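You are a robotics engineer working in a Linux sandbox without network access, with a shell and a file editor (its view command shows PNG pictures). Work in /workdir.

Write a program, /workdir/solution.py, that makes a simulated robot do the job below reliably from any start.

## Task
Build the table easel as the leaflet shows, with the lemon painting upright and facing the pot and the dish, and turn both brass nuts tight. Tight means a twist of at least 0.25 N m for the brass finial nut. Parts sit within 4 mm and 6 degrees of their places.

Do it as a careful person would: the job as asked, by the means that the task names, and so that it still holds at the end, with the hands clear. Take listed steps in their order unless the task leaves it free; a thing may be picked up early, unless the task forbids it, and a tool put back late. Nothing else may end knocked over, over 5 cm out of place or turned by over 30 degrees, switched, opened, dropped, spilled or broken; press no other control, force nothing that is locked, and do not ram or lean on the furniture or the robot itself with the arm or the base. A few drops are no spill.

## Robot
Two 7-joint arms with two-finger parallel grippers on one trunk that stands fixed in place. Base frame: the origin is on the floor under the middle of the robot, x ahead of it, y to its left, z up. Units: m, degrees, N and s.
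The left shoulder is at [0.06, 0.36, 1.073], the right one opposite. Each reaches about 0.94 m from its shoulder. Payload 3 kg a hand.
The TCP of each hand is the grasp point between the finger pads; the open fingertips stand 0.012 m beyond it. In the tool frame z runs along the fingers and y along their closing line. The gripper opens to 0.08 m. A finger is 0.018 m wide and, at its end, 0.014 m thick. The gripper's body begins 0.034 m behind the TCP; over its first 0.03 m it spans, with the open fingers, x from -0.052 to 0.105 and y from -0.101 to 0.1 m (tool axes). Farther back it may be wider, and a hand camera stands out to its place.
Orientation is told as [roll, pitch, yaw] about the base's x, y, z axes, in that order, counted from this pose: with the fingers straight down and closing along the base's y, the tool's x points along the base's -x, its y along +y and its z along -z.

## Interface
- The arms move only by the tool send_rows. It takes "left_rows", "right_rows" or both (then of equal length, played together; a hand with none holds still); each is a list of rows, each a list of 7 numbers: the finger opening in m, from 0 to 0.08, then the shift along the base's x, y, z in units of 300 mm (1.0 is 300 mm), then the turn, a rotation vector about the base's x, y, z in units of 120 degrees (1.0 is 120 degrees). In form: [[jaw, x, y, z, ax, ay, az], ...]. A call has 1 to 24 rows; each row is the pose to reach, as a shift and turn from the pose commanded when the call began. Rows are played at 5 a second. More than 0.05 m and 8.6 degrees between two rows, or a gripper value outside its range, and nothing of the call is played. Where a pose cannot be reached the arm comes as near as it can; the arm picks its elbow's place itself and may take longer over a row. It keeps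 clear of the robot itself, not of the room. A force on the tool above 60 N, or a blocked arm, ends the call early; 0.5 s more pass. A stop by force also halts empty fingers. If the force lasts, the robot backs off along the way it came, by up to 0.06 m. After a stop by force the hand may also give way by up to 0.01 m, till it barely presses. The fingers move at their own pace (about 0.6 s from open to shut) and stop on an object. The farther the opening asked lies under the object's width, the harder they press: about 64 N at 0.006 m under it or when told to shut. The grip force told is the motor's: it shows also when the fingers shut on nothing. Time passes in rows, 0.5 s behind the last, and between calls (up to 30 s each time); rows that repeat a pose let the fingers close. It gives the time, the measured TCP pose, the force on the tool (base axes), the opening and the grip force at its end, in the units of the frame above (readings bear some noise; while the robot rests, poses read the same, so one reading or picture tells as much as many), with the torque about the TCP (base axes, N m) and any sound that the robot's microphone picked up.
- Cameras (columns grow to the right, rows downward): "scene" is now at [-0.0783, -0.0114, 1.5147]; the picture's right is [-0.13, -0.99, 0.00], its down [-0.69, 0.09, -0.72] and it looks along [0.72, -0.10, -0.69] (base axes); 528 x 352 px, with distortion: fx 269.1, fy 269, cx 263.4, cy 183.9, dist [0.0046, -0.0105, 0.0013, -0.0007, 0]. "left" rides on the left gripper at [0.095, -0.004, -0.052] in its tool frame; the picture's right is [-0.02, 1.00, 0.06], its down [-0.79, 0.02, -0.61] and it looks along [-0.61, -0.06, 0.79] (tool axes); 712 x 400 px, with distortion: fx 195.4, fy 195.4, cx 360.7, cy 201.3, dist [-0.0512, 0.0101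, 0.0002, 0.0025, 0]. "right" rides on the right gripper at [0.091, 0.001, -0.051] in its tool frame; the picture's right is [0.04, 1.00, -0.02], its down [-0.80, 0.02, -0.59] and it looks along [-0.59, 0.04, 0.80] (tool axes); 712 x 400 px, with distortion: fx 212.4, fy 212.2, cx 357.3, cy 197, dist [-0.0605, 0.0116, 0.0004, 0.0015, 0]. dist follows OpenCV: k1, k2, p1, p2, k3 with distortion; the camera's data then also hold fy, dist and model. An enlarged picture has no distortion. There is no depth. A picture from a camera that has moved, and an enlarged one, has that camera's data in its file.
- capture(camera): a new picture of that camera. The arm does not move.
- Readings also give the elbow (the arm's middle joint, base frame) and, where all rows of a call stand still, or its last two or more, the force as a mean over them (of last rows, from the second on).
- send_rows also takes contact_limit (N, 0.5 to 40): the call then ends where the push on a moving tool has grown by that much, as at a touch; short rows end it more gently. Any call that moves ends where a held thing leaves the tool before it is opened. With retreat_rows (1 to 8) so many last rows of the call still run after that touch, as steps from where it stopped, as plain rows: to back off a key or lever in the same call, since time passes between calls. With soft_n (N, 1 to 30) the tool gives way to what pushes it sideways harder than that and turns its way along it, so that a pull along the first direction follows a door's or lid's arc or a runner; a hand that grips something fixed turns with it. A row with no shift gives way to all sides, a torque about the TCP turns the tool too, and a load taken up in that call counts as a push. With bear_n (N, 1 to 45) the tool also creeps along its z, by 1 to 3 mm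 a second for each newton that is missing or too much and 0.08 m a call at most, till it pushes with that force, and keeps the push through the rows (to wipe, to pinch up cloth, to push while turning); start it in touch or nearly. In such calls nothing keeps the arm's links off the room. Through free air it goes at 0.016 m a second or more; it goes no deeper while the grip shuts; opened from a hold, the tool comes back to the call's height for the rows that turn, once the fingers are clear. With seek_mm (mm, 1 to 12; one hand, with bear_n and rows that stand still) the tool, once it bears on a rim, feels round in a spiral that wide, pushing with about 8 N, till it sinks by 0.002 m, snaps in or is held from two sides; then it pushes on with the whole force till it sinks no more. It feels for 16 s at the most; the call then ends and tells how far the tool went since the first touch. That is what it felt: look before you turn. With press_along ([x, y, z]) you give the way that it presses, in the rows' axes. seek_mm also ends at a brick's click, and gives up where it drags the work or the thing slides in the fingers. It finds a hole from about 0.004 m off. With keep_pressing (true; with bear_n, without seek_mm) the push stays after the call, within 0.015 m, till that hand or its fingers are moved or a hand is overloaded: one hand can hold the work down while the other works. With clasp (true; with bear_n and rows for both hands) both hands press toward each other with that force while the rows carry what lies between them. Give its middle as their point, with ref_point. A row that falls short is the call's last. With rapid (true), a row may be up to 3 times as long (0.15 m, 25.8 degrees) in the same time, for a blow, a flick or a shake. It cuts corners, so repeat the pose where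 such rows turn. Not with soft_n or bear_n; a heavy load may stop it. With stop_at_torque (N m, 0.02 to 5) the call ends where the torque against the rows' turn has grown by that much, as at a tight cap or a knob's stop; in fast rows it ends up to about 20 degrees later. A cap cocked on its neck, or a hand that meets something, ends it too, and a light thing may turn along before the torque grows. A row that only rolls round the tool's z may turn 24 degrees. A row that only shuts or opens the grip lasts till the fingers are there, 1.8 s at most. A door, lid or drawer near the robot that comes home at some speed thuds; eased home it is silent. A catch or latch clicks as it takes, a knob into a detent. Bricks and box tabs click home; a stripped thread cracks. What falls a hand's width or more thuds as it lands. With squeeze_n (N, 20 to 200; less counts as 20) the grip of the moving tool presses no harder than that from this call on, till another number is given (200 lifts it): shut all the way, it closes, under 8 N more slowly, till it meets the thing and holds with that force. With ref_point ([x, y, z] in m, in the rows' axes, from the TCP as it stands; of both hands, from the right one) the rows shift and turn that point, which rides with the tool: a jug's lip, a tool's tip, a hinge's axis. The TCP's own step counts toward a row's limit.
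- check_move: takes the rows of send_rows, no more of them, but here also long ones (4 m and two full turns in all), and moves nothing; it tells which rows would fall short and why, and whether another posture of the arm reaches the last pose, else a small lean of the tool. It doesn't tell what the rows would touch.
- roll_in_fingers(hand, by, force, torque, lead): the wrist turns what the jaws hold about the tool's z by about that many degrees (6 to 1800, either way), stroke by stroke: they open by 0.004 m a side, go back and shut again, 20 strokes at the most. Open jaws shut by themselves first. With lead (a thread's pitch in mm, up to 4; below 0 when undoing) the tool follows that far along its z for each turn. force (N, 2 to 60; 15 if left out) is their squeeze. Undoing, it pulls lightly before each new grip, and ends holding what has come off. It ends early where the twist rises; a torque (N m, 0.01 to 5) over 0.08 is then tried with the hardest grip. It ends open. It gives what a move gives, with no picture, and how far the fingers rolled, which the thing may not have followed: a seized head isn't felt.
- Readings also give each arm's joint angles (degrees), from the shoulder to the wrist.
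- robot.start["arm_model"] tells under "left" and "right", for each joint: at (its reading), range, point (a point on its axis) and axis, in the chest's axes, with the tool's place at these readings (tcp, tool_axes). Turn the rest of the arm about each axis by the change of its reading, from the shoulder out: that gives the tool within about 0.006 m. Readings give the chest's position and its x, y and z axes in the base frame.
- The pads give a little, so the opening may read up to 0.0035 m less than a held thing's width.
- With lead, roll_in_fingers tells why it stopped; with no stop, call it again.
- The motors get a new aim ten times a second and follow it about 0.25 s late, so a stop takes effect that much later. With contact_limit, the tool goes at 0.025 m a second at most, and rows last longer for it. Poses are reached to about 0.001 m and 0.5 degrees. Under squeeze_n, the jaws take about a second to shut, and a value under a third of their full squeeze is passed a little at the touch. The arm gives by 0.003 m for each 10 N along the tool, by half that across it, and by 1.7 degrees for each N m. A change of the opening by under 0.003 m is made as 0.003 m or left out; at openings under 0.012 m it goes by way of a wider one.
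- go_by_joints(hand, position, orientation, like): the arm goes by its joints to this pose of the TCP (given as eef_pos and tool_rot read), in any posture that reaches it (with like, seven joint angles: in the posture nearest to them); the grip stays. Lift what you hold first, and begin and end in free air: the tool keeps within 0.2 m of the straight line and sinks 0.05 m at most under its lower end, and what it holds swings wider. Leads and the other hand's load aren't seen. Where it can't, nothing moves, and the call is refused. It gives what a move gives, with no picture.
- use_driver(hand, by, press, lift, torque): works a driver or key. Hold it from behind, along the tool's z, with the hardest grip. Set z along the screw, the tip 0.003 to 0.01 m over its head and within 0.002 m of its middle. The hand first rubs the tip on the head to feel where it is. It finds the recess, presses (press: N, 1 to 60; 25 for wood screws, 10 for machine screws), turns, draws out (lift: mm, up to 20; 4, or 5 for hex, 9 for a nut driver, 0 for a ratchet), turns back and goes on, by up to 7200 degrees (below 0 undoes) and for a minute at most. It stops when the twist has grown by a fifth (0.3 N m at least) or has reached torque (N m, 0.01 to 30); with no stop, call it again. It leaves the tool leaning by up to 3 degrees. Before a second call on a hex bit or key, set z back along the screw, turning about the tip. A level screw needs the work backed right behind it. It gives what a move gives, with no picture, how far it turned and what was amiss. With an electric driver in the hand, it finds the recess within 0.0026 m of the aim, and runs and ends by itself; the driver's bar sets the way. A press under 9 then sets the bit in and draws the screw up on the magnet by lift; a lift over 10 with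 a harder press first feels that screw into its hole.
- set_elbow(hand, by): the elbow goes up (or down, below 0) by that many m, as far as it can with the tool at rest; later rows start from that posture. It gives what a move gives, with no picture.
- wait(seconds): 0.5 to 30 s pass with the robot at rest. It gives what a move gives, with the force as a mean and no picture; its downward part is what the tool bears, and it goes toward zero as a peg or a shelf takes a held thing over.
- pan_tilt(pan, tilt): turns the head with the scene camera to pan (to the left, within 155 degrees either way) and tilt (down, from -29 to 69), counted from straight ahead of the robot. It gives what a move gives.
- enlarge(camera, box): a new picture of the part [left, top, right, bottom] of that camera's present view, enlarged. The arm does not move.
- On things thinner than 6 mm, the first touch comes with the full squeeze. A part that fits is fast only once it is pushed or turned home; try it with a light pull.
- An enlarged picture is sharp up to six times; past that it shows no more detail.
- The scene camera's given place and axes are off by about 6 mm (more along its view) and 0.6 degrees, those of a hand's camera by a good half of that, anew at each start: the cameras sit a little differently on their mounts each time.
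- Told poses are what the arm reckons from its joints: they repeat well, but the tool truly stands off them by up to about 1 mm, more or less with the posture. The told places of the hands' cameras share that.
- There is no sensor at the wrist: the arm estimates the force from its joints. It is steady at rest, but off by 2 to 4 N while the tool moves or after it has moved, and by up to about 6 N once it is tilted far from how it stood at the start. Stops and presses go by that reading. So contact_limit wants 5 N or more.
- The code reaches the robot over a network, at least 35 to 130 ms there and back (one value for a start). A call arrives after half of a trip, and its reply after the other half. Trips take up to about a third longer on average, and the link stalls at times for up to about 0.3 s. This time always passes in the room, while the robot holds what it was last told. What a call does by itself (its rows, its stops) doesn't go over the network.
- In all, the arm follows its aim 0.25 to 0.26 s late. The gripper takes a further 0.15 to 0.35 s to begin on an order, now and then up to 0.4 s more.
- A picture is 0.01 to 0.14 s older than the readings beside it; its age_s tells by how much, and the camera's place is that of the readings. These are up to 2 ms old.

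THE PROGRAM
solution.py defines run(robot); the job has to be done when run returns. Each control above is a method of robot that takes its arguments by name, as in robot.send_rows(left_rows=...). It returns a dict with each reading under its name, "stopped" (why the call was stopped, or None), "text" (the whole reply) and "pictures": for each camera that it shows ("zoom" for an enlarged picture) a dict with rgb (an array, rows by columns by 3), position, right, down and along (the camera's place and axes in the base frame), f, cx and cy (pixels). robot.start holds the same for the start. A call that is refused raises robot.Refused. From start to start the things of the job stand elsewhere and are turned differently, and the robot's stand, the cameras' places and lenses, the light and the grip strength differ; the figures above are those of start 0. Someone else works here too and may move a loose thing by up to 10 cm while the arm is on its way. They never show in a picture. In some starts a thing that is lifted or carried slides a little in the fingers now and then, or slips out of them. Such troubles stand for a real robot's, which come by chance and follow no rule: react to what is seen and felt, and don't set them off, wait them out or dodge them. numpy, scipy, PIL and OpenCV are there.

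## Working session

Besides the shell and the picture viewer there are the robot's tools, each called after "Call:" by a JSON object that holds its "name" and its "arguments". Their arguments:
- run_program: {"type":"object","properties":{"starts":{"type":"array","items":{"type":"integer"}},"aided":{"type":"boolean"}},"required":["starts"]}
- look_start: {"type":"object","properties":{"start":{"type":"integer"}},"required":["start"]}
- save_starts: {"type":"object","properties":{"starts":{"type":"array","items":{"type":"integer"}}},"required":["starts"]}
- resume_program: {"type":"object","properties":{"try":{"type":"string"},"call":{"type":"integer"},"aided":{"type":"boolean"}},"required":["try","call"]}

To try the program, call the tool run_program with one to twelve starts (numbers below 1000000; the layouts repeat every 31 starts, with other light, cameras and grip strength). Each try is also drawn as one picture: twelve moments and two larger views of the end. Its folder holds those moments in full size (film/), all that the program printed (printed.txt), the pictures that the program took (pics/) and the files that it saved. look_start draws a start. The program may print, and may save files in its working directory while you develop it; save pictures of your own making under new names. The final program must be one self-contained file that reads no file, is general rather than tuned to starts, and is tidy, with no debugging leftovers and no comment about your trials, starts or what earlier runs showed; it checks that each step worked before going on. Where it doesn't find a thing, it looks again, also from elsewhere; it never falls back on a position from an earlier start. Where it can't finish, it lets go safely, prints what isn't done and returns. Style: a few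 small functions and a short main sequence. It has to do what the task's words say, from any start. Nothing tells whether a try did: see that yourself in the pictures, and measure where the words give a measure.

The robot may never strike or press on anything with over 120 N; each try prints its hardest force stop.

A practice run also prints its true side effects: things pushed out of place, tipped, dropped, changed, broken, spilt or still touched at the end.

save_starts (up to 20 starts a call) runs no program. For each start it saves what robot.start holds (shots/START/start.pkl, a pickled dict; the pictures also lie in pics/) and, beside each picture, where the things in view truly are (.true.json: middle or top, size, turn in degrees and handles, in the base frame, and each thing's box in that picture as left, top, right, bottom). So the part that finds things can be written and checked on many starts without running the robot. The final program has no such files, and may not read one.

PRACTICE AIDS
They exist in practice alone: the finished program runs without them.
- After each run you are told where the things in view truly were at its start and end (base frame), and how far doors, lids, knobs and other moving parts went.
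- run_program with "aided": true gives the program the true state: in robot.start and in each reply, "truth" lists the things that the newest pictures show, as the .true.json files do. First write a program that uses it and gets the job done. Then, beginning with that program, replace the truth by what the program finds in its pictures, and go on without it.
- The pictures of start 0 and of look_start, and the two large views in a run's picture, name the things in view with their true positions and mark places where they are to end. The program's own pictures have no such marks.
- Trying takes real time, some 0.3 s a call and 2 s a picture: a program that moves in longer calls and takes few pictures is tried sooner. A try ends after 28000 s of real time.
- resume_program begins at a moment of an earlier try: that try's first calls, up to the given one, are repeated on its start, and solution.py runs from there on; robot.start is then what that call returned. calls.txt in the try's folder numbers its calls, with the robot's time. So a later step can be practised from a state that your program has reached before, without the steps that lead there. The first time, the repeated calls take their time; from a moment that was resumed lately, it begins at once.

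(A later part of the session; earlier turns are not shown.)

```bash
cd /workdir; ls; cat dev/tr.sh; dev/tr.sh 054 2>&1 | cut -c1-220 | head -100
```

```text
dev
pics
runs
shots
solution.py
src
start0
#!/bin/bash
# tr.sh NNN : troubles of a batch
for d in /workdir/runs/$1_*; do echo "## $(basename $d) $(tail -1 $d/log.txt | cut -c1-60)"; awk '/ == /{h=$4" "$5" "$6" "$7} /!!|review took/{s=$0; gsub(/; the commanded pose[^[]*/," ",s); gsub(/.run., |.attempt., |stopped in |TROUBLE |\x27/,"",s); gsub(/ +/," ",s); print (h!=p?"["h"]":"  ") substr(s,1,'${2:-170}'); p=h}' $d/log.txt; done
## 054_start217 1360  2108 END elb 0.366 real 4098 cpu 130
[8 fit peg -1] 453 610 !! REFUSED go_by_joints it found no way there; nothing moved
   454 612 !! REFUSED go_by_joints it found no way there; nothing moved
## 054_start220 1529  2579 END elb 0.4012 real 4013 cpu 159
[8 fit peg -1] 593 918 !! the peg does not sit in its place [<module>, fit]
   648 998 !! the peg does not sit in its place [<module>, fit]
[9 fit peg 1] 807 1252 !! the peg is not where it should be [sits, shows_up, sight, measure]
   807 1252 !! the peg does not sit in its place [<module>, fit]
[11 fit painting 0] 931 1446 !! the painting slipped in the fingers [move, follow, play, note]
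   967 1481 review took 10 new [(stand, array([579.6, 291.1, 746.1]), 0), (painting, array([579.6, 291.1, 749.8]), 0)] missing []
[14 fit nut -1]1132 1710 !! the nut slipped in the fingers [set_in, travel, swing, note]
  1168 1747 review took 10 new [(nut, array([656.9, 174.8, 745. ]), 0)] missing []
  1173 1758 !! the nut is not where it should be [fetch, lift, take, measure]
  1247 1990 !! left hand: the fingers missed the nut [fit, screw_tight, tighten, shut_on]
## 054_start221 1137  1864 END elb 0.38 real 3112 cpu 85
[2 slide_base real 109] 124 178 !! the base did not follow the hand [<module>, slide_base]
## 054_start223 1243  2041 END elb 0.4112 real 3580 cpu 112
[2 slide_base real 83] 134 192 !! the base slipped in the fingers [slide_base, follow, play, note]
## 054_start224 1176  2013 END elb 0.381 real 3505 cpu 96
## 054_start225 1100  1946 END elb 0.375 real 3340 cpu 89
## 054_start226 1148  1951 END elb 0.3788 real 3432 cpu 92
## 054_start228 1120  1811 END elb 0.374 real 3192 cpu 95
## 054_start230 1130  1850 END elb 0.3699 real 3184 cpu 98
## 054_start236  773  1130 END elb 0.3643 real 1418 cpu 94
[2 slide_base real 128] 120 183 !! the base slipped in the fingers [slide_base, follow, play, note]
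   144 223 !! the base slipped in the fingers [slide_base, follow, play, note]
[8 fit peg -1] 606 902 !! the peg is not where it should be [sits, shows_up, sight, measure]
   606 902 !! the peg does not sit in its place [<module>, fit]
   661 978 !! the peg does not sit in its place [<module>, fit]
   716 1054 !! the peg is not where it should be [sits, shows_up, sight, measure]
   716 1054 !! the peg does not sit in its place [<module>, fit]
   771 1130 !! the peg is not where it should be [sits, shows_up, sight, measure]
   771 1130 !! the peg does not sit in its place [<module>, fit]
## 054_start244 1335  2075 END elb 0.3742 real 3717 cpu 99
## 054_start246  456   691 END elb 0.3728 real 905 cpu 88
[6 fit brace 1] 345 500 !! left hand: there is no clear way [fit, set_in, travel]
   381 558 !! left hand: there is no clear way [fit, set_in, travel]
   408 610 !! left hand: there is no clear way [fit, set_in, travel]
   437 661 !! left hand: there is no clear way [fit, set_in, travel]
```

```bash
cd /workdir; wc -l src/*; cat dev/lg.sh; cat dev/mk.py; cat dev/ed.py
```

```text
   87 src/a_geom.py
   72 src/b_shape.py
   57 src/c_parts.py
  255 src/d_fit.py
   87 src/e_find.py
  208 src/f_hand.py
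  116 src/g_plan.py
  243 src/h_bench.py
  227 src/i_handle.py
  414 src/j_joint.py
   64 src/k_main.py
 1830 total
#!/bin/bash
# lg.sh run from to [width]
awk -v a=$2 -v b=$3 '$1>=a && $1<=b' /workdir/runs/$1/log.txt | sed -E 's/ +/ /g; s/-0\. /0 /g; s/0\. /0 /g; s/\[ /[/g; s/ \]/]/g; s/^ ?([0-9]+) [0-9]+/\1/' | cut -c1-${4:-150}
# mk.py stop [halt] [run:k ...] [extra.py] : build solution.py with the harness
import sys,glob,pickle,base64,zlib
s=''.join(open(f).read().rstrip('\n')+'\n\n\n' for f in sorted(glob.glob('/workdir/src/[a-z]_*.py')))
a=sys.argv[1:]
if a[:1]==['final']: s=s.rstrip('\n')+'\n'
else:
    s+=open('/workdir/dev/hook.py').read()+f'STOP={a[0]}\nHALT={"halt" in a}\n'; R=[]
    for x in a[1:]:
        if ':' in x:
            r,k=x.split(':'); k=int(k); L=lambda k:pickle.load(open(f'/workdir/runs/{r}/state{k:02d}.pkl','rb'))
            t=[float(l.split()[1]) for l in open(f'/workdir/runs/{r}/log.txt') if f'== {k} ' in l][0]
            R.append((t,k,L(2),L(k))); print(r,'call',L(k)['n'],'t',t)
        if x.endswith('.py'): s+=open(x).read()
    if R: s+=f'RESUME={base64.b64encode(zlib.compress(pickle.dumps(R)))!r}\n'
compile(s,'s','exec'); open('/workdir/solution.py','w').write(s)
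import glob
def P(f): return '/workdir/'+f if '/' in f else glob.glob(f'/workdir/src/{f}_*.py')[0]
def sub(f,a,b,n=1):
    f=P(f); s=open(f).read(); assert a in s,(f,a); open(f,'w').write(s.replace(a,b,n))
def cut(f,a,b,new):
    f=P(f); s=open(f).read(); i=s.index(a); j=s.index(b,i+1) if b else len(s); open(f,'w').write(s[:i]+new+s[j:])
```

```bash
cd /workdir; cat src/j_joint.py
```

```text
# ---------------------------------------------------------------- joining parts

ENDS = [(-SPAN, 0, 0), (SPAN, 0, 0)]
# For each kind: its mate, its place on the mate as it enters, its way in and how deep (mm),
# where it waits before that, and the spots on it that the cameras watch.
JOINTS = {
    'upright': ('base', (SPAN, ROW, 0), -Z, 21, (0, 0, 20), [(0, 0, 0), (0, 0, 130)]),
    'brace': ('base', (SPAN, SLOT, 10), -Z, 10, (0, 7, 15), [(0, 0, 0)]),
    'peg': ('upright', (0, -34.5, PEG_LEVEL + 0.3), Y, 26.5, (0, -12, -14), [(0, 26, 0)]),
    'ledge': ('upright', (0, 0, POST), -Z, 118, (0, -55, 32), ENDS),
    'painting': ('ledge', (0, 0, 16), -Z, 11, (0, 0, 135), [(-50, 0, 0), (50, 0, 0)]),
    'clamp': ('upright', (0, 0, POST), -Z, 30, (0, -45, 32), ENDS),
    'rail': ('upright', (0, 0, 218), -Z, 23, (0, -38, 10), ENDS),
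    'nut': ('upright', (0, 0, 218), -Z, 10, (0, 0, 12), [(0, 0, 0)]),
    'dish': ('base', (*RECESS['dish'], 0), -Z, 5, (0, 0, 15), [(0, 0, 0)]),
    'pot': ('base', (*RECESS['pot'], 0), -Z, 5, (0, 0, 20), [(0, 0, 10)]),
}
FIRST_GO = {'peg': 11, 'ledge': 30, 'nut': 4}    # how deep the hand that brings these takes them
TIGHT, AMPLE = 0.3, 0.55                         # a nut's twist as read (N m): the least accepted, and the aim
BRINK = -2.5                                     # the depth at which a part is lined up
DITHER = np.array([(0, 0), (0, 0.6), (0, -0.6), (0, 0), (0.6, 0), (-0.6, 0), (0.7, 0.7), (-0.7, -0.7), (0.7, -0.7), (-0.7, 0.7)])


class Joint:
    """The place of one part on the easel, reckoned from the parts that take it."""

    def __init__(self, bench, kind, side):
        mate, place, self.way, self.depth, self.wait, self.spots = JOINTS[kind]
        self.kind, self.scale, self.first_go = kind, bench.scale, FIRST_GO.get(kind, self.depth)
        self.side, self.place = side, np.multiply(place, [side or 1, 1, 1])
        only = {'peg': side < 0, 'ledge': 0, 'nut': side > 0}
        self.hands = [bench.hands[only[kind]]] if kind in only else bench.hands
        self.mates = [bench.the('base')] if mate == 'base' else [
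            body for (its_kind, its_side), body in sorted(bench.fitted.items()) if its_kind == mate and side in (0, its_side)]

    def pose(self, depth=0.0, offset=(0, 0, 0)):
        points = [mate.point(*self.place) for mate in self.mates]
        along = points[1] - points[0] if len(points) > 1 else self.mates[0].pose[:3, 0]
        mouth = upright_at(np.mean(points, 0), np.degrees(np.arctan2(along[1], along[0])))
        return mouth @ shift(*(self.way * depth + offset) * self.scale)

    def along(self, depth):
        return self.pose(depth) @ inv(self.pose())

    def depth_of(self, part):
        return at(inv(self.pose()) @ part.pose) @ self.way / self.scale

    def holds(self, part):
        return -2.5 < self.depth_of(part) - self.depth < 5

    def site(self, obstacles):
        inside = self.pose(self.first_go)
        return Site(inside, obstacles, way=self.pose(0, self.wait) @ inv(inside))

    def suits(self, grip):
        """A nut is held from straight above, and the ledge so that its right end stays free."""
        if self.kind == 'ledge':
            return grip[0, 0] < 0 and at(grip, -0.08 * Z)[0] < 0.005 and at(grip, -FLANGE * Z)[0] < -0.025
        return self.kind != 'nut' or grip[2, 2] < -0.999


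def has_access(bench, joint, part):
    """Whether a part can be taken and set in a joint, as the easel stands."""
    seat, others = joint.site(bench.besides(part)), [body for body in bench.loose() if body is not part]
    pushes = [pusher(joint, joint.depth), pusher(joint, 0) @ BACK] if joint.kind == 'peg' else []
    return bool(all(clear(joint.hands[0].bodies(pose, 0), others, 0.003) for pose in pushes)
                and best_hold(joint.hands, part, grips_of(part, joint.suits), seat, seat)
                and easy_hold(bench, part, seat.obstacles))


def make_room(bench, joint, parts):
    """Slide the easel a little past where one of the parts can be both taken and set in."""
    def gives_access(stance):
        base.pose = stance
        verdict = any(has_access(bench, joint, part) for part in parts)
        base.pose = now
        return verdict

    base = bench.the('base')
    now = base.pose
    slide_base(bench, lambda stance: all(map(gives_access, [now, *between(now, stance, 8, 2)][-2:])))


def within_reach(bench, joint):
    """The loose parts that can be taken and set in a joint; if need be, other things are moved for that."""
    for _ in range(4):
        parts = sorted((body for body in bench.loose() if body.kind == joint.kind), key=lambda body: (body.toppled, body.point()[0]))
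        parts = [part for part in parts if np.linalg.norm(part.point() - at(joint.pose(joint.depth))) < 0.03] or parts
        if not parts:
            raise Trouble(f'no {joint.kind} is to be seen')
        racked = [part for part in parts if part.kind == 'upright' and not part.toppled]
        if not all(easy_hold(bench, part, bench.besides(*parts, *bench.easel()), 47) for part in racked):
            pull_rack(bench)
        ready = [part for part in parts if has_access(bench, joint, part)]
        if ready:
            return ready
        if any(easy_hold(bench, part, bench.besides(part, *bench.easel())) for part in parts):
            make_room(bench, joint, parts)
        else:
            unhem(bench, parts[0])
    raise Trouble(f'there is no room to fit the {joint.kind}')


def fetch(bench, joint):
    """Lift a part in a grip in which it can be set in; where there is none, stand it elsewhere first."""
    parts = within_reach(bench, joint)
    for _ in range(4):
        hold_at = {part: partial(best_hold, joint.hands, part, grips_of(part, joint.suits), joint.site(bench.besides(part)))
                   for part in parts}
        for part in parts:
            hold = hold_at[part](site_of(bench, part))
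            if hold:
                lift(bench, part, hold)
                return hold.hand
        if not any(put_aside(bench, part, at(joint.pose()), next_hold=hold_at[part]) for part in parts):
            break
    raise Trouble(f'no grip on the {joint.kind} serves')


def post_observer(bench, hand, joint, deepest):
    """Bring the free hand's camera to where it sees the joint from another side than the working hand's."""
    free, mouth = hand.other, joint.pose(min(deepest, max(joint.depth_of(hand.part), 0)))
    spots = at(mouth, np.multiply(joint.spots, joint.scale))
    probes = np.vstack([spots + 0.012 * axis for axis in (X, -X, Y, -Y, Z)])
    arm = [body for tool in (hand.pose, mouth @ hand.grip, joint.pose(deepest) @ hand.grip, mouth @ hand.grip @ BACK)
           for body in hand.bodies(tool)]
    blinds = arm[4:8] + bench.besides(hand.part, bench.the('base'), *joint.mates)
    own = unit(hand.pose[:3, 1] * [1, 1, 0])
    options = []
    for heading, pitch, distance in itertools.product(range(-150, 151, 15), (22, 32, 45), (0.26, 0.32, 0.39)):
        towards = turn(Z * heading)
        eye = spots.mean(0) - at(towards @ turn(Y * pitch), X * distance)
        hidden = np.any([body.hides(eye, probes, 0) for body in blinds], axis=0).mean()
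        for lean in (10, 25):
            pose = tool_pose(eye, heading, at(towards, -Y * lean)) @ shift(*-at(free.camera.offset))
            cost = 5 * hidden - 2 * (towards[:3, 0] @ own) ** 2 + 4 * distance + pitch / 60 + 0.4 * free.strain(pose)
            options.append((cost, pose))
    for cost, pose in sorted(options, key=lambda option: option[0]):
        bodies = free.bodies(pose, 0.08)
        if (np.isfinite(cost) and free.wrist(pose)[0][0] > 0.2 and clear(bodies, arm, 0.05)
                and clear(bodies, bench.things, 0.025) and bench.way(free, pose)):
            free.jaw = 0.08
            return bench.travel(free, pose)
    return bench.travel(free, free.home)


def square_up(bench, but=None):
    """Put the model of the base on the table, and those of the fitted parts in their places on it."""
    bench.level_base()
    for step, part in bench.fitted.items():
        if part is not but:
            joint = Joint(bench, *step)
            part.ride_on(bench.the('base'))
            part.pose = joint.pose(joint.depth)


def sight(bench, part, joint, lean=0.02):
    """Measure a part, the easel and the uprights' lean from both hands; tell how much of the part shows."""
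    base, spots = bench.the('base'), np.multiply(joint.spots, joint.scale)
    square_up(bench, part)
    ends = np.stack([at(part.pose, spots), at(joint.pose(max(joint.depth_of(part), 0)), spots)], 1)
    views = [bench.look(hand.camera, both, 0.04) for hand in bench.hands for both in ends]
    measure(bench, [base.doubt([2, 2, 0.6], [0, 0, 0.5]), part], views)
    share = max(agreement(part, [view], bench.things) for view in views)
    if base not in joint.mates:
        measure(bench, [mate.doubt(0.1, [lean, lean, 0.1]) for mate in joint.mates], views, 0)
    return share


def line_up(hand, joint, offset):
    """Bring the held part right before its place, allowing for what the arm falls short by."""
    target, tips = joint.pose(BRINK, offset), np.multiply(joint.spots, [1, 1, 0]) * joint.scale
    misses = [np.zeros(6)]
    for _ in range(5):
        goal = moved(target @ hand.grip, np.mean(misses, 0))
        run_up = joint.along(BRINK) @ goal
        hand.follow(between(hand.aim, run_up, 8, 3) + between(run_up, goal, 2, 2))
        misses.append(step_to(hand.pose, goal))
        across = np.cross(at(target, tips) - at(hand.part.pose, tips), target[:3, :3] @ joint.way)
        if np.linalg.norm(across, axis=1).max() < 0.4 * MM:
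            return


def advance(hand, joint, depth, newtons):
    """Take the part along its way to this depth, or till it bears; tell how deep it is."""
    hand.feel(joint.along(depth - joint.depth_of(hand.part)) @ hand.aim, newtons)
    if apart(hand.aim, hand.pose, 2, 1) > 1:
        hand.play([hand.pose] * 2)
    return joint.depth_of(hand.part)


def lend_hand(bench, hand, part, grips, poses):
    """The free hand takes hold of a part of the easel, as far as it can be from the working hand in these poses."""
    free, arm = hand.other, [body for pose in poses for body in hand.bodies(pose)]
    site = Site(part.pose, bench.besides(part), way=np.eye(4))

    def cost(grip):
        tool = part.pose @ grip
        if not site.allows(free, tool, width_of(part, grip), 6 * MM):
            return np.inf
        gap = min(min(a.clearance(b), b.clearance(a)) for a in free.bodies(tool, 0.07) for b in arm)
        return free.strain(tool) - 200 * min(gap, 0.035)

    grip = min(grips, key=cost)
    if not cost(grip) < 3:
        raise Trouble(f'the {free.name} hand cannot hold the {part.kind}')
    free.jaw = widest_jaw(bench, free, part.pose @ grip, part)
    bench.travel(free, part.pose @ grip @ BACK)
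    close_in(free, part, grip)
    part.ride_on(None)
    return free


def hold_down(bench, hand, joint):
    """The free hand presses the upright that is to take a peg down on to the table."""
    upright = joint.mates[0]
    poses = [pusher(joint, joint.depth)] + ([joint.pose(joint.first_go) @ hand.grip] if hand.part else [])
    free = lend_hand(bench, hand, upright, grips_of(upright)[0], poses)
    free.play([free.aim] * 5, bear_n=40, keep_pressing=True, press_along=[0, 0, -1])


def aim(bench, hand, joint):
    """Measure the held part where it leaves the view of its place free, and bring it before that place."""
    beside = np.minimum(joint.wait, 38)
    for offset in (beside * abs(joint.way), beside)[int(joint.depth_of(hand.part) < -8):]:
        hand.move(joint.pose(0, offset) @ hand.grip)
    sight(bench, held(hand, 0.6), joint)
    if joint.kind == 'peg':
        if not hand.other.part:
            hold_down(bench, hand, joint)
        sight(bench, held(hand, 0.05), joint, 0.4)
    hand.move(joint.pose(beside @ joint.way) @ hand.grip)


def try_in(hand, joint, count):
    """Try the part in its opening, and tell how deep it gets; a peg feels round for its hole."""
    if joint.kind != 'peg':
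        return advance(hand, joint, joint.first_go + 6 * (joint.kind != 'ledge'), 7 + count / 2)
    hand.play([hand.aim] * 3, bear_n=8, seek_mm=3, press_along=joint.pose()[:3, 1].tolist())
    depth = joint.depth_of(hand.part)
    if depth < 3 or apart(hand.part.pose, joint.pose(depth), 2.7, 10) > 1:
        return 0
    return advance(hand, joint, max(joint.first_go + 8, depth), 22)


def draw_back(hand, joint):
    hand.move(joint.along(2 * BRINK - joint.depth_of(hand.part)) @ hand.aim, 4)


def entry_depth(hand, joint):
    """The depth that shows that a part has entered; a nut is first touched on its stud's end beside its hole."""
    if joint.kind != 'nut':
        return 0.8 * joint.first_go - 1.5
    line_up(hand, joint, 5 * Y)
    on_top = try_in(hand, joint, 0)
    draw_back(hand, joint)
    return on_top + 1.4


def set_in(bench, hand, joint):
    """Bring the held part to its place and slide it in, trying round about if it meets the rim."""
    part = hand.part
    bench.travel(hand, joint.pose(0, joint.wait) @ hand.grip)
    post_observer(bench, hand, joint, joint.first_go)
    measure(bench, [held(hand)], [bench.look(each.camera, part.corners(), 0.025) for each in bench.hands])
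    for count, offset in enumerate(DITHER @ np.array([X, np.cross(X, joint.way)])):
        if count % 3 == 0 or joint.kind == 'peg':
            aim(bench, hand, joint)
            enough = entry_depth(hand, joint)
        line_up(hand, joint, offset)
        if try_in(hand, joint, count) > enough:
            return
        draw_back(hand, joint)
    hand.move(joint.pose(joint.way @ joint.wait) @ hand.grip, 8)
    raise Trouble(f'the {joint.kind} does not go in')


def pusher(joint, depth, offset=0):
    """The pose in which the shut fingertips touch the end of a peg that is this deep in its hole."""
    return joint.pose(depth - 22, 1.3 * Z + offset) @ turn(Z * 90) @ turn(Y * -35) @ DOWN @ shift(0.008, 0, -0.01)


def push_home(bench, joint, peg):
    """Let go of a peg that has entered its hole; lift its drooping end with the fingertips and push it in.

    The push aims a little upward, since the arm sags under it. It is harder if the peg has stuck before.
    """
    hand = joint.hands[0]
    newtons = 22 if hand.part is peg else 32
    if hand.part is peg:
        let_go(bench, hand)
    else:
        bench.travel(hand, pusher(joint, 0) @ BACK)
        hold_down(bench, hand, joint)
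    measure(bench, [peg.doubt(1, [3, 1, 2], peg.point(0, 20))], [bench.look(hand.camera, peg.corners())])
    depth, droop = joint.depth_of(peg), at(inv(joint.pose()), peg.point(0, -22)) * [1, 0, 1] / joint.scale
    start = pusher(joint, 0, droop)
    hand.open(0)
    for pose, pace in ((start @ BACK, 15), (start, 8), (pusher(joint, depth + 1, droop), 3), (pusher(joint, depth + 4), 2)):
        hand.move(pose, pace)
    hand.feel(pusher(joint, joint.depth + newtons, 0.18 * newtons * Z), newtons)
    hand.move(start, 4)
    hand.move(start @ BACK)


def take_end(bench, hand, beam):
    """The free hand takes a beam by the end on its side, outside the uprights."""
    end = shift(*np.array([hand.side * (beam.shape.corners[:, 0].max() - 6), 0, 13]) * beam.scale)
    grips = [end @ turn(Z * 90 * (1 + hand.side)) @ turn(Y * -lean) @ DOWN for lean in (48, 52)]
    return lend_hand(bench, hand, beam, grips, [hand.pose])


def hand_down(bench, joint, ledge):
    """The free hand takes the ledge over and lowers it on to the pegs."""
    if joint.holds(ledge):
        return
    hand = joint.hands[0]
    free = take_end(bench, hand, ledge)
    if hand.part:
        let_go(bench, hand)
    ledge.ride_on(free)
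    bench.travel(hand, hand.home)
    for newtons in (7, 12):
        if advance(free, joint, joint.depth + 6, newtons) > joint.depth - 3:
            break


def tighten(hand, nut, heading):
    """Grip a seated nut at this heading and turn it till the twist is ample or the pads slip; tell the greatest twist."""
    hand.open(0.034)
    hand.follow(stretch(coordinates(hand, hand.aim), np.r_[at(hand.aim), heading, 0, 0, 0], 5))
    slack, twists = hand.torque[2], [0]
    hand.shut_on(nut, width_of(nut, DOWN))
    while len(twists) < 22 and twists[-1] < AMPLE:
        hand.follow([hand.aim @ turn(Z * 4)])
        twists.append(hand.torque[2] - slack)
    hand.follow([hand.pose] * 2)
    return max(twists)


def screw_tight(bench, joint, nut):
    """Run a nut down its stud and tighten it, while the free hand keeps the easel from turning."""
    hand = joint.hands[0]
    if not hand.part:
        site = Site(nut.pose, bench.besides(nut, *joint.mates))
        hold = best_hold([hand], nut, grips_of(nut, joint.suits), site, site)
        if not hold:
            raise Trouble('no hand can take the nut on its stud')
        take(bench, hand, nut, hold.grip)
    heading = coordinates(hand, hand.aim)[3]
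    take_end(bench, hand, bench.fitted['clamp', 0])
    for _ in range(4):
        if hand.note(hand.robot.roll_in_fingers(hand=hand.name, by=1800, force=15, lead=1.0)):
            break
    twists = [tighten(hand, nut, heading)]
    while twists[-1] < AMPLE and len(twists) < 3:
        twists.append(tighten(hand, nut, heading))
    if max(twists) < TIGHT:
        raise Trouble('a nut does not get tight')


FINISHES = {'peg': push_home, 'ledge': hand_down, 'nut': screw_tight}


def shows_up(bench, part, joint, play=0):
    """Whether the cameras show the part about its place, or up to so many mm short of it."""
    part.ride_on(bench.the('base'))
    part.pose = joint.pose(joint.depth - play / 2)
    try:
        share = sight(bench, part.doubt(1.5 + abs(joint.way) * play / 3, 0.7), joint)
    except Trouble:
        share = 0
    part.ride_on(None)
    return share > SEEN and apart(part.pose, joint.pose(joint.depth_of(part)), 3 + bool(play), 5) < 1


def sits(bench, part, joint):
    """Whether the part is seen right in its place, from where the hands are or else from their homes."""
    if shows_up(bench, part, joint) and joint.holds(part):
        return True
    review(bench)
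    return shows_up(bench, part, joint) and joint.holds(part)


def entered(bench, joint):
    """The part that is in the joint already, from an earlier go or because it slipped into it; or None."""
    step = joint.kind, joint.side
    if step not in bench.fitted and joint.kind in bench.missing:
        bench.fitted[step] = bench.add(bench.on_table(joint.kind))
    part = bench.fitted.get(step)
    if part and not shows_up(bench, part, joint, joint.depth - joint.first_go + 3):
        bench.lose(part)
        review(bench)
    return bench.fitted.get(step)


def fit(bench, kind, side):
    """Fetch a part, join it to the easel, and see that it sits in its place; after a mishap, go on from there."""
    joint = Joint(bench, kind, side)
    part = begun = entered(bench, joint)
    if not begun:
        hand = fetch(bench, joint)
        set_in(bench, hand, joint)
        part = bench.fitted[kind, side] = hand.part
    if kind in FINISHES:
        FINISHES[kind](bench, joint, part)
    for hand in bench.hands:
        if hand.part:
            let_go(bench, hand)
    if not sits(bench, part, joint):
        if begun and kind not in FINISHES:
            del bench.fitted[kind, side]
        raise Trouble(f'the {kind} does not sit in its place')
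    square_up(bench)
```

```bash
cd /workdir; cat src/i_handle.py src/k_main.py src/c_parts.py
```

```text
# ---------------------------------------------------------------- handling parts

SMALL = ('peg', 'nut', 'pot', 'dish')


def place(things, poses):
    for thing, pose in zip(things, poses):
        thing.pose = pose


def measure(bench, bodies, views, least=GLIMPSED):
    """Fit the bodies to the views within their doubts; where that fits poorly, by one camera first or farther afield."""
    by_camera = [list(group) for _, group in itertools.groupby(views, lambda view: view.camera)]
    plans = [(views, 1), *((group, 1) for group in by_camera if group != views), (views, 2), (views, 3)]
    for body in bodies:
        movable = [body, *views]
        start, fits = [each.pose for each in movable], []
        for guides, leeway in plans:
            place(movable, start)
            search(body, guides, bench.things, leeway)
            refine([body], views, bench.things, radii=(6, 4, 3))
            fits.append((agreement(body, views, bench.things) - 0.04 * leeway, [each.pose for each in movable]))
            if fits[-1][0] > CRISP:
                break
        place(movable, max(fits, key=lambda each: each[0])[1])
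    refine(bodies, views, bench.things, radii=(4, 3, 2))
    for body in bodies:
        if agreement(body, views, bench.things) < least:
            raise Trouble(f'the {body.kind} is not where it should be')


def held(hand, slack=1.0):
    """The hand's part, doubted by as much as it may have slid between the pads."""
    return hand.part.doubt(np.multiply([3, 1, 3.5], slack), np.multiply([0.4, 3, 0.4], slack), at(hand.pose), hand.pose)


def widest_jaw(bench, hand, tool, part):
    """The opening that leaves the fingers as much room toward the part as toward its neighbours."""
    width = width_of(part, inv(part.pose) @ tool)
    for room in (0.01, 0.007, 0.005, 0.003):
        if clear(hand.bodies(tool, width + 3 * room)[:2], bench.besides(part), HAIR):
            return min(width + 2 * room, 0.08)
    return width + 0.004


def close_in(hand, part, grip):
    """Bring the open fingers round a part and shut them; where there is little to grip, go down to touch first."""
    tool = part.pose @ grip
    if hand.feel(tool) and apart(hand.pose, tool, 3, 3) > 1:
        raise hand.trouble(tool, f'the fingers met something on their way to the {part.kind}')
    if part.kind in ('base', 'peg'):
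        hand.feel(shift(0, 0, -0.008) @ tool, 6)
        hand.ease_up()
    hand.shut_on(part, width_of(part, grip))


def take(bench, hand, part, grip):
    """Look at a part again from close by, and shut the fingers on it."""
    bench.travel(hand.other, hand.other.home)
    hand.jaw = 0.08
    bench.travel(hand, part.pose @ grip @ BACK)
    measure(bench, [standing(part, [4, 4, 0])], [bench.look(hand.camera, part.corners(), 0.025)], SEEN)
    tool = part.pose @ grip
    hand.jaw = widest_jaw(bench, hand, tool, part)
    hand.follow(between(hand.aim, tool @ BACK, 10, 5) + [tool @ BACK] * 3)
    close_in(hand, part, grip)


def lift(bench, part, hold):
    """Take a part up; the pads centre it between them."""
    hand, part.pose = hold.hand, hold.pose
    take(bench, hand, part, hold.grip)
    hand.move(LIFT @ hand.aim, 4)
    part.offset = shift(0, -at(inv(hand.pose), part.middle())[1]) @ part.offset


def let_go(bench, hand):
    hand.ease_up()
    hand.open(widest_jaw(bench, hand, hand.pose, hand.part) if hand.part else hand.width + 0.008)
    hand.move(hand.aim @ BACK, 8)


def set_down(bench, hand, pose):
    """Stand the held part on the table."""
    part = hand.part
    bench.travel(hand, LIFT @ pose @ hand.grip)
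    measure(bench, [held(hand)], [bench.look(camera, part.corners(), 0.025) for camera in (hand.camera, bench.head)], 0)
    hand.move(shift(0, 0, 0.02) @ pose @ hand.grip)
    if not hand.feel(shift(0, 0, -0.015) @ pose @ hand.grip) or part.point()[2] > pose[2, 3] + 0.012:
        hand.move(LIFT @ hand.aim)
        raise Trouble(f'the {part.kind} did not meet the table')
    part.pose = shift(0, 0, pose[2, 3] - part.point()[2]) @ part.pose
    let_go(bench, hand)


def bare_sites(bench, part, near, avoid=()):
    """Places on the table where a part can stand, or lie if it has toppled: for each spot, in each direction."""
    table = bench.the('table')
    avoid = [*bench.besides(part, table), *avoid]
    for attitude in [0 * Z] + TOPPLED.get(part.kind, []) * int(part.toppled):
        model = bench.on_table(part.kind, attitude)
        radius = min(np.linalg.norm(model.corners()[:, :2], axis=1).max(), 0.05)
        for x, y, _ in free_spots(bench, near, radius, avoid)[:12]:
            turned = [model.copy(upright_at([x, y, 0], yaw) @ model.pose) for yaw in ROUND]
            yield [Site(body.pose, bench.besides(part), ALIKE[part.kind]) for body in turned
                   if clear([body], avoid, 0.005) and table.local(body.corners())[:, :2].min() > 0]


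def park(bench, hand):
    """Stand the held part on the table, wherever its grip allows."""
    bench.travel(hand.other, hand.other.home)
    for sites in bare_sites(bench, hand.part, at(hand.pose)):
        for site in sorted(sites, key=lambda site: hand.strain(site.poses[0] @ hand.grip)):
            tool = site.poses[0] @ hand.grip
            if site.allows(hand, shift(0, 0, 0.003) @ tool, hand.width, 6 * MM) and bench.way(hand, LIFT @ tool):
                return set_down(bench, hand, site.poses[0])
    raise Trouble(f'there is no room to put the {hand.part.kind} down')


def site_of(bench, part):
    return Site(part.pose, bench.besides(part), ALIKE[part.kind])


def righting_hold(bench, part, grips, site):
    """A hold in which a part that lies at the site can be stood up there."""
    standing_there = shift(*at(site.poses[0], part.shape.middle * part.scale)[:2]) @ bench.on_table(part.kind).pose
    return best_hold(bench.hands, part, grips, site, Site(standing_there, site.obstacles, ROUND))


def put_aside(bench, part, near, avoid=(), next_hold=None):
    """Move a part to a bare place on the table, turned so that it is easy to take up again; tell if that can be done."""
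    source, grips = site_of(bench, part), grips_of(part)
    if part.toppled:
        next_hold = partial(righting_hold, bench, part, grips)
    for sites in bare_sites(bench, part, near, avoid):
        plans = []
        for number, site in enumerate(sites):
            now = best_hold(bench.hands, part, grips, site, source)
            later = next_hold(site) if now and next_hold else now
            if later:
                plans.append((now.cost + later.cost, number, now, site.poses[0]))
        if plans:
            _, _, hold, pose = min(plans)
            lift(bench, part, hold)
            set_down(bench, hold.hand, pose)
            return True
    return False


def clear_lane(bench, lane, parts):
    for part in parts:
        if not clear(lane, [part], 0.009) and not put_aside(bench, part, part.point(), lane):
            raise Trouble(f'the {part.kind} is in the way, and no hand can take it')


def lane_to(bench, obstacles, serves):
    """The base, step by step, on a clear way to an easy stance that serves, near the one that is wanted."""
    base, table, (goal, strain) = bench.the('base'), bench.the('table'), bench.stance
    offsets = itertools.product(np.arange(-2, 6) * 0.015, np.arange(-10, 13) * 0.015, range(-40, 25, 8))
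    ends = [(np.linalg.norm([2 * x, y, 0.003 * angle]), moved(goal, np.array([x, y, 0, 0, 0, angle]))) for x, y, angle in offsets]
    shares = np.linspace(0, 1, 19)[1:]
    for _, end in sorted(ends, key=lambda each: each[0] + 0.05 * strain(each[1])):
        step = step_to(base.pose, end) * [1, 1, 0, 0, 0, 1]
        there = base.copy(moved(base.pose, step))
        if table.local(at(end))[0] > 65 and clear([there], obstacles, 0.007) and serves(there.pose):
            for timing in itertools.product((shares, (2 * shares).clip(0, 1), (2 * shares - 1).clip(0)), repeat=3):
                lane = [base.copy(moved(base.pose, step * [x, y, 0, 0, 0, angle])) for x, y, angle in zip(*timing)]
                if clear(lane, obstacles, 0.004):
                    return lane
    raise Trouble('there is no room to slide the base')


def slide_base(bench, serves=lambda stance: True):
    """Clear a lane, and slide the base along it by the wood between its recesses."""
    base = bench.the('base')
    small = [body for body in bench.loose() if body.kind in SMALL and easy_hold(bench, body, bench.besides(body))]
    lane = lane_to(bench, bench.besides(bench.the('table'), bench.the('leaflet'), *bench.easel(), *small), serves)
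    path = [body.pose for body in lane]
    clear_lane(bench, lane, small)
    around = bench.besides(*bench.easel())
    hold = best_hold(bench.hands, base, grips_of(base), site_of(bench, base), Site(path[-1], around))
    if not hold:
        raise Trouble('no hand can take the base')
    _, hand, grip, _ = hold
    take(bench, hand, base, grip)
    level = [hand.aim, *(moved(hand.aim, step_to(hand.aim, pose @ grip) * [1, 1, 0, 0, 0, 1]) for pose in path)]
    stops = [level[0], *(UNWEIGHT @ pose for pose in level), shift(0, 0, 1.5 * MM) @ level[-1]]
    hand.follow([pose for a, b in zip(stops, stops[1:]) for pose in between(a, b, 6, 2)], contact_limit=25)
    let_go(bench, hand)
    bench.level_base()
    review(bench)
    if apart(base.pose, path[-1], 10, 5) > 1:
        raise Trouble('the base did not follow the hand')


def easy_hold(bench, part, obstacles, lean=60):
    site = Site(part.pose, obstacles)
    grips = grips_of(part, lambda grip: tilt_of(part.pose @ grip @ DOWN) < lean)
    return best_hold(bench.hands, part, grips, site, site)


def unhem(bench, part):
    """Move a neighbour away from a part that no hand can take."""
    neighbours = [body for body in bench.loose() if body is not part and body.kind in GRIPS and body.nears(part, 0.08)]
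    if not any(put_aside(bench, body, body.point(), [body.copy()]) for body in sorted(neighbours, key=part.clearance)):
        raise Trouble(f'no hand can take the {part.kind} as it lies')


def pull_rack(bench):
    """Draw the rack a little nearer by one of the braces in it."""
    rack = bench.the('rack')
    inside = [body for body in bench.loose() if body.kind in IN_RACK and body.nears(rack, 0)]
    for brace in (body for body in inside if body.kind == 'brace'):
        site = site_of(bench, brace)
        hold = best_hold(bench.hands, brace, grips_of(brace), site, site)
        if hold:
            _, hand, grip, _ = hold
            pull = shift(*unit((hand.shoulder - rack.point()) * [1, 1, 0]) * 0.035)
            clear_lane(bench, [rack.copy(pull @ rack.pose)], [body for body in bench.loose() if body not in (rack, *inside)])
            take(bench, hand, brace, grip)
            hand.move(pull @ hand.aim, 3, contact_limit=15)
            let_go(bench, hand)
            for body in {rack, *inside} - {brace}:
                body.pose = pull @ body.pose
            return


# ---------------------------------------------------------------- the job

FRAME = [('upright', -1), ('upright', 1), ('brace', -1), ('brace', 1)]
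MOUNT = [('peg', -1), ('peg', 1), ('ledge', 0), ('painting', 0), ('clamp', 0), ('rail', 0), ('nut', -1), ('nut', 1)]
WARE = [('dish', 0), ('pot', 0)]
TRIES = 4
TURNED = upright_at([0.62, -0.04, 0.765], -135)    # the base with its back in reach of the right hand
FACING = upright_at([0.64, -0.02, 0.765], -103)    # the base facing the robot, in reach of both hands


def brace_strain(hand, stance):
    """How hard it is for the hand to lean in from behind the base, as the braces need it."""
    behind = turn(Z * 270) @ turn(Y * -25) @ DOWN @ BACK
    return max(hand.strain(stance @ shift(side * SPAN * MM, 0.075, 0.02) @ behind) for side in (-1, 1))


def facing_strain(stance):
    """How hard it is for both hands to work on the easel at once."""
    return abs(wrap(yaw_of(stance) - yaw_of(FACING))) / 12


def free_hands(bench):
    """After a mishap: let go of the easel, draw back, and stand what is carried on the table."""
    for hand in bench.hands:
        if hand.part and hand.part not in bench.easel() and hand.width < EMPTY:
            bench.lose(hand.part)
            hand.open(0)
        if (not hand.part or hand.part in bench.easel()) and not clear(hand.bodies(), bench.things, 0.01):
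            let_go(bench, hand)
    square_up(bench)
    for hand in bench.hands:
        if hand.part:
            park(bench, hand)


def attempt(bench, step, *details):
    """Do a step; where it fails, clear the hands, look over the table and try again."""
    for count in range(TRIES):
        try:
            if count:
                free_hands(bench)
            if step is not survey:
                review(bench)
            return step(bench, *details)
        except Trouble as trouble:
            reason = trouble
    raise reason


def run(robot):
    bench, to_do = Bench(robot), FRAME + MOUNT + WARE
    try:
        attempt(bench, survey)
        stances = (TURNED, partial(brace_strain, bench.hands[1])), (FACING, facing_strain), (bench.the('base').pose, lambda stance: 0)
        for stance, steps in zip(stances, (FRAME, MOUNT, WARE)):
            bench.stance = stance
            attempt(bench, slide_base)
            for step in steps:
                attempt(bench, fit, *step)
                to_do.remove(step)
    except Trouble as trouble:
        print(f'Stopped: {trouble}. Not done:', ', '.join(kind for kind, _ in to_do))
    with suppress(Trouble):
        attempt(bench, free_hands)
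SPAN = 75          # from the middle of the base to each upright
ROW = 25           # the uprights' row on the base
POST = 195         # an upright without its stud
PEG_LEVEL = 73     # the cross hole above an upright's foot
SLOT = 60.9        # the middle of a brace's slot on the base
WEB = 17           # the wood between the base's two recesses, as the fingers meet it
RECESS = {'pot': (-34, -59), 'dish': (30, -59)}
PAD_EDGES = np.array([[(-7, 48, 6.4), (0, 48, 6.4)], [(0, 48, 6.4), (7, 48, 6.4)], [(8.8, 40, 5.9), (8.8, 47, 5.9)],
                      [(-8.8, 49.4, 5), (-8.8, 49.4, -9)], [(-8.8, 54.3, 5), (-8.8, 54.3, -9)],
                      [(-8.8, 40, -9.4), (-8.8, 49, -9.4)]])
BRACE_OUTLINE = np.array([[-27.5, 0], [27.5, 0], [27.5, 10], [-13.5, 40], [-27.5, 40]])


def pair(outline, spacing=SPAN):
    return [outline + [side * spacing, 0] for side in (-1, 1)]


def bar(length, width, height, holes):
    return Shape().solid(rect(length, width), 0, height).holes(holes, height)


SHAPES = {
    'base': Shape().solid(rect(210, 190), -26, 0).holes(
        pair(rect(16.6, 16.6, 0, ROW)) + pair(rect(12.6, 38.7, 0, SLOT))
        + [disc(43.2, *RECESS['pot']), disc(53.2, *RECESS['dish'])], 0),
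    'upright': Shape().solid(rect(15.85, 15.85), 0, POST, bevel=0.8).solid(disc(6), POST, 217, rims=(False, False))
    .holes([disc(8.1, PEG_LEVEL)], 8, 'y').holes([disc(8.1, PEG_LEVEL)], -8, 'y', -1),
    'brace': Shape().solid(BRACE_OUTLINE, -6, 6, 'x', 0.8).solid(rect(12, 38), -10, 0, rims=(True, False)),
    'peg': Shape().solid(rect(19.6, 22, 0, -11), -4, 4, bevel=0.6).solid(disc(7.6), 0, 25.4, 'y', rims=(False, False))
    .solid(disc(5.4), 25.4, 26.5, 'y', rims=(False, True)),
    'ledge': bar(200, 44, 16, pair(rect(17.4, 17.4)) + [rect(125.3, 8.8)]),
    'clamp': bar(190, 30, 15, pair(rect(17.4, 17.4))),
    'rail': bar(184, 24, 13, pair(disc(7.2))),
    'painting': bar(123, 8, 88, []),
    'nut': Shape().solid(disc(23.6), 0, 13).holes([disc(6.3)], 13),
    'pot': Shape().solid(disc(42), 0, 40).holes([disc(36)], 40),
    'dish': Shape().solid(disc(52), 0, 18).holes([disc(46)], 18),
    'rack': bar(100, 116, 30, []),
    'stand': bar(80, 50, 20, []),
    'leaflet': Shape().solid([[-15, 0], [190, 0], [140, 290]], -245, 245, 'x').known_by((-210 * X, 210 * X)),
    'table': Shape().solid(rect(650, 1200, 325, 600), -25, 0).solid(rect(800, 300, -390, 1115), 0, 1000)
    .known_by((0 * X, 400 * X), (0 * Y, 400 * Y)),
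    'pads': Shape().known_by(*PAD_EDGES, *PAD_EDGES * [1, -1, 1]),
    'finger': Shape().solid(rect(18, 14.5, 0, 7.25), -7, 12)
    .solid([[9, -34], [26, -34], [26, -18], [14.5, 0], [3, -7]], -9, 9, 'x'),
    'gripper': Shape().solid([[-34, -21], [-34, 21], [-90, 33], [-157, 33], [-157, -33], [-90, -33]], -105, 105, 'y')
    .solid(rect(35, 34, -37.5), -81, -43).solid([[-46, 98], [-68, 113], [-85, 88], [-61, 73]], -22, 22, 'y')
    .solid([[-68, 83], [-80, 88], [-106, 30], [-94, 26]], -12, 12, 'y').solid(disc(106, sides=8), -262, -108),
    'forearm': Shape().solid(disc(106, sides=8), -60, 75, 'y').solid(disc(80, sides=8), 75, 130, 'y')
    .solid([[-58, 0], [130, 0], [70, 300], [-58, 300]], -40, 40, 'x'),
}
ROUND, SQUARE = range(0, 360, 30), range(0, 360, 90)
# The turns that leave a thing as it was.
ALIKE = {**dict.fromkeys(SHAPES, (0,)), **dict.fromkeys(('nut', 'pot', 'dish'), ROUND),
         **dict.fromkeys(('upright', 'ledge', 'clamp', 'rail', 'rack', 'stand'), (0, 180))}
```

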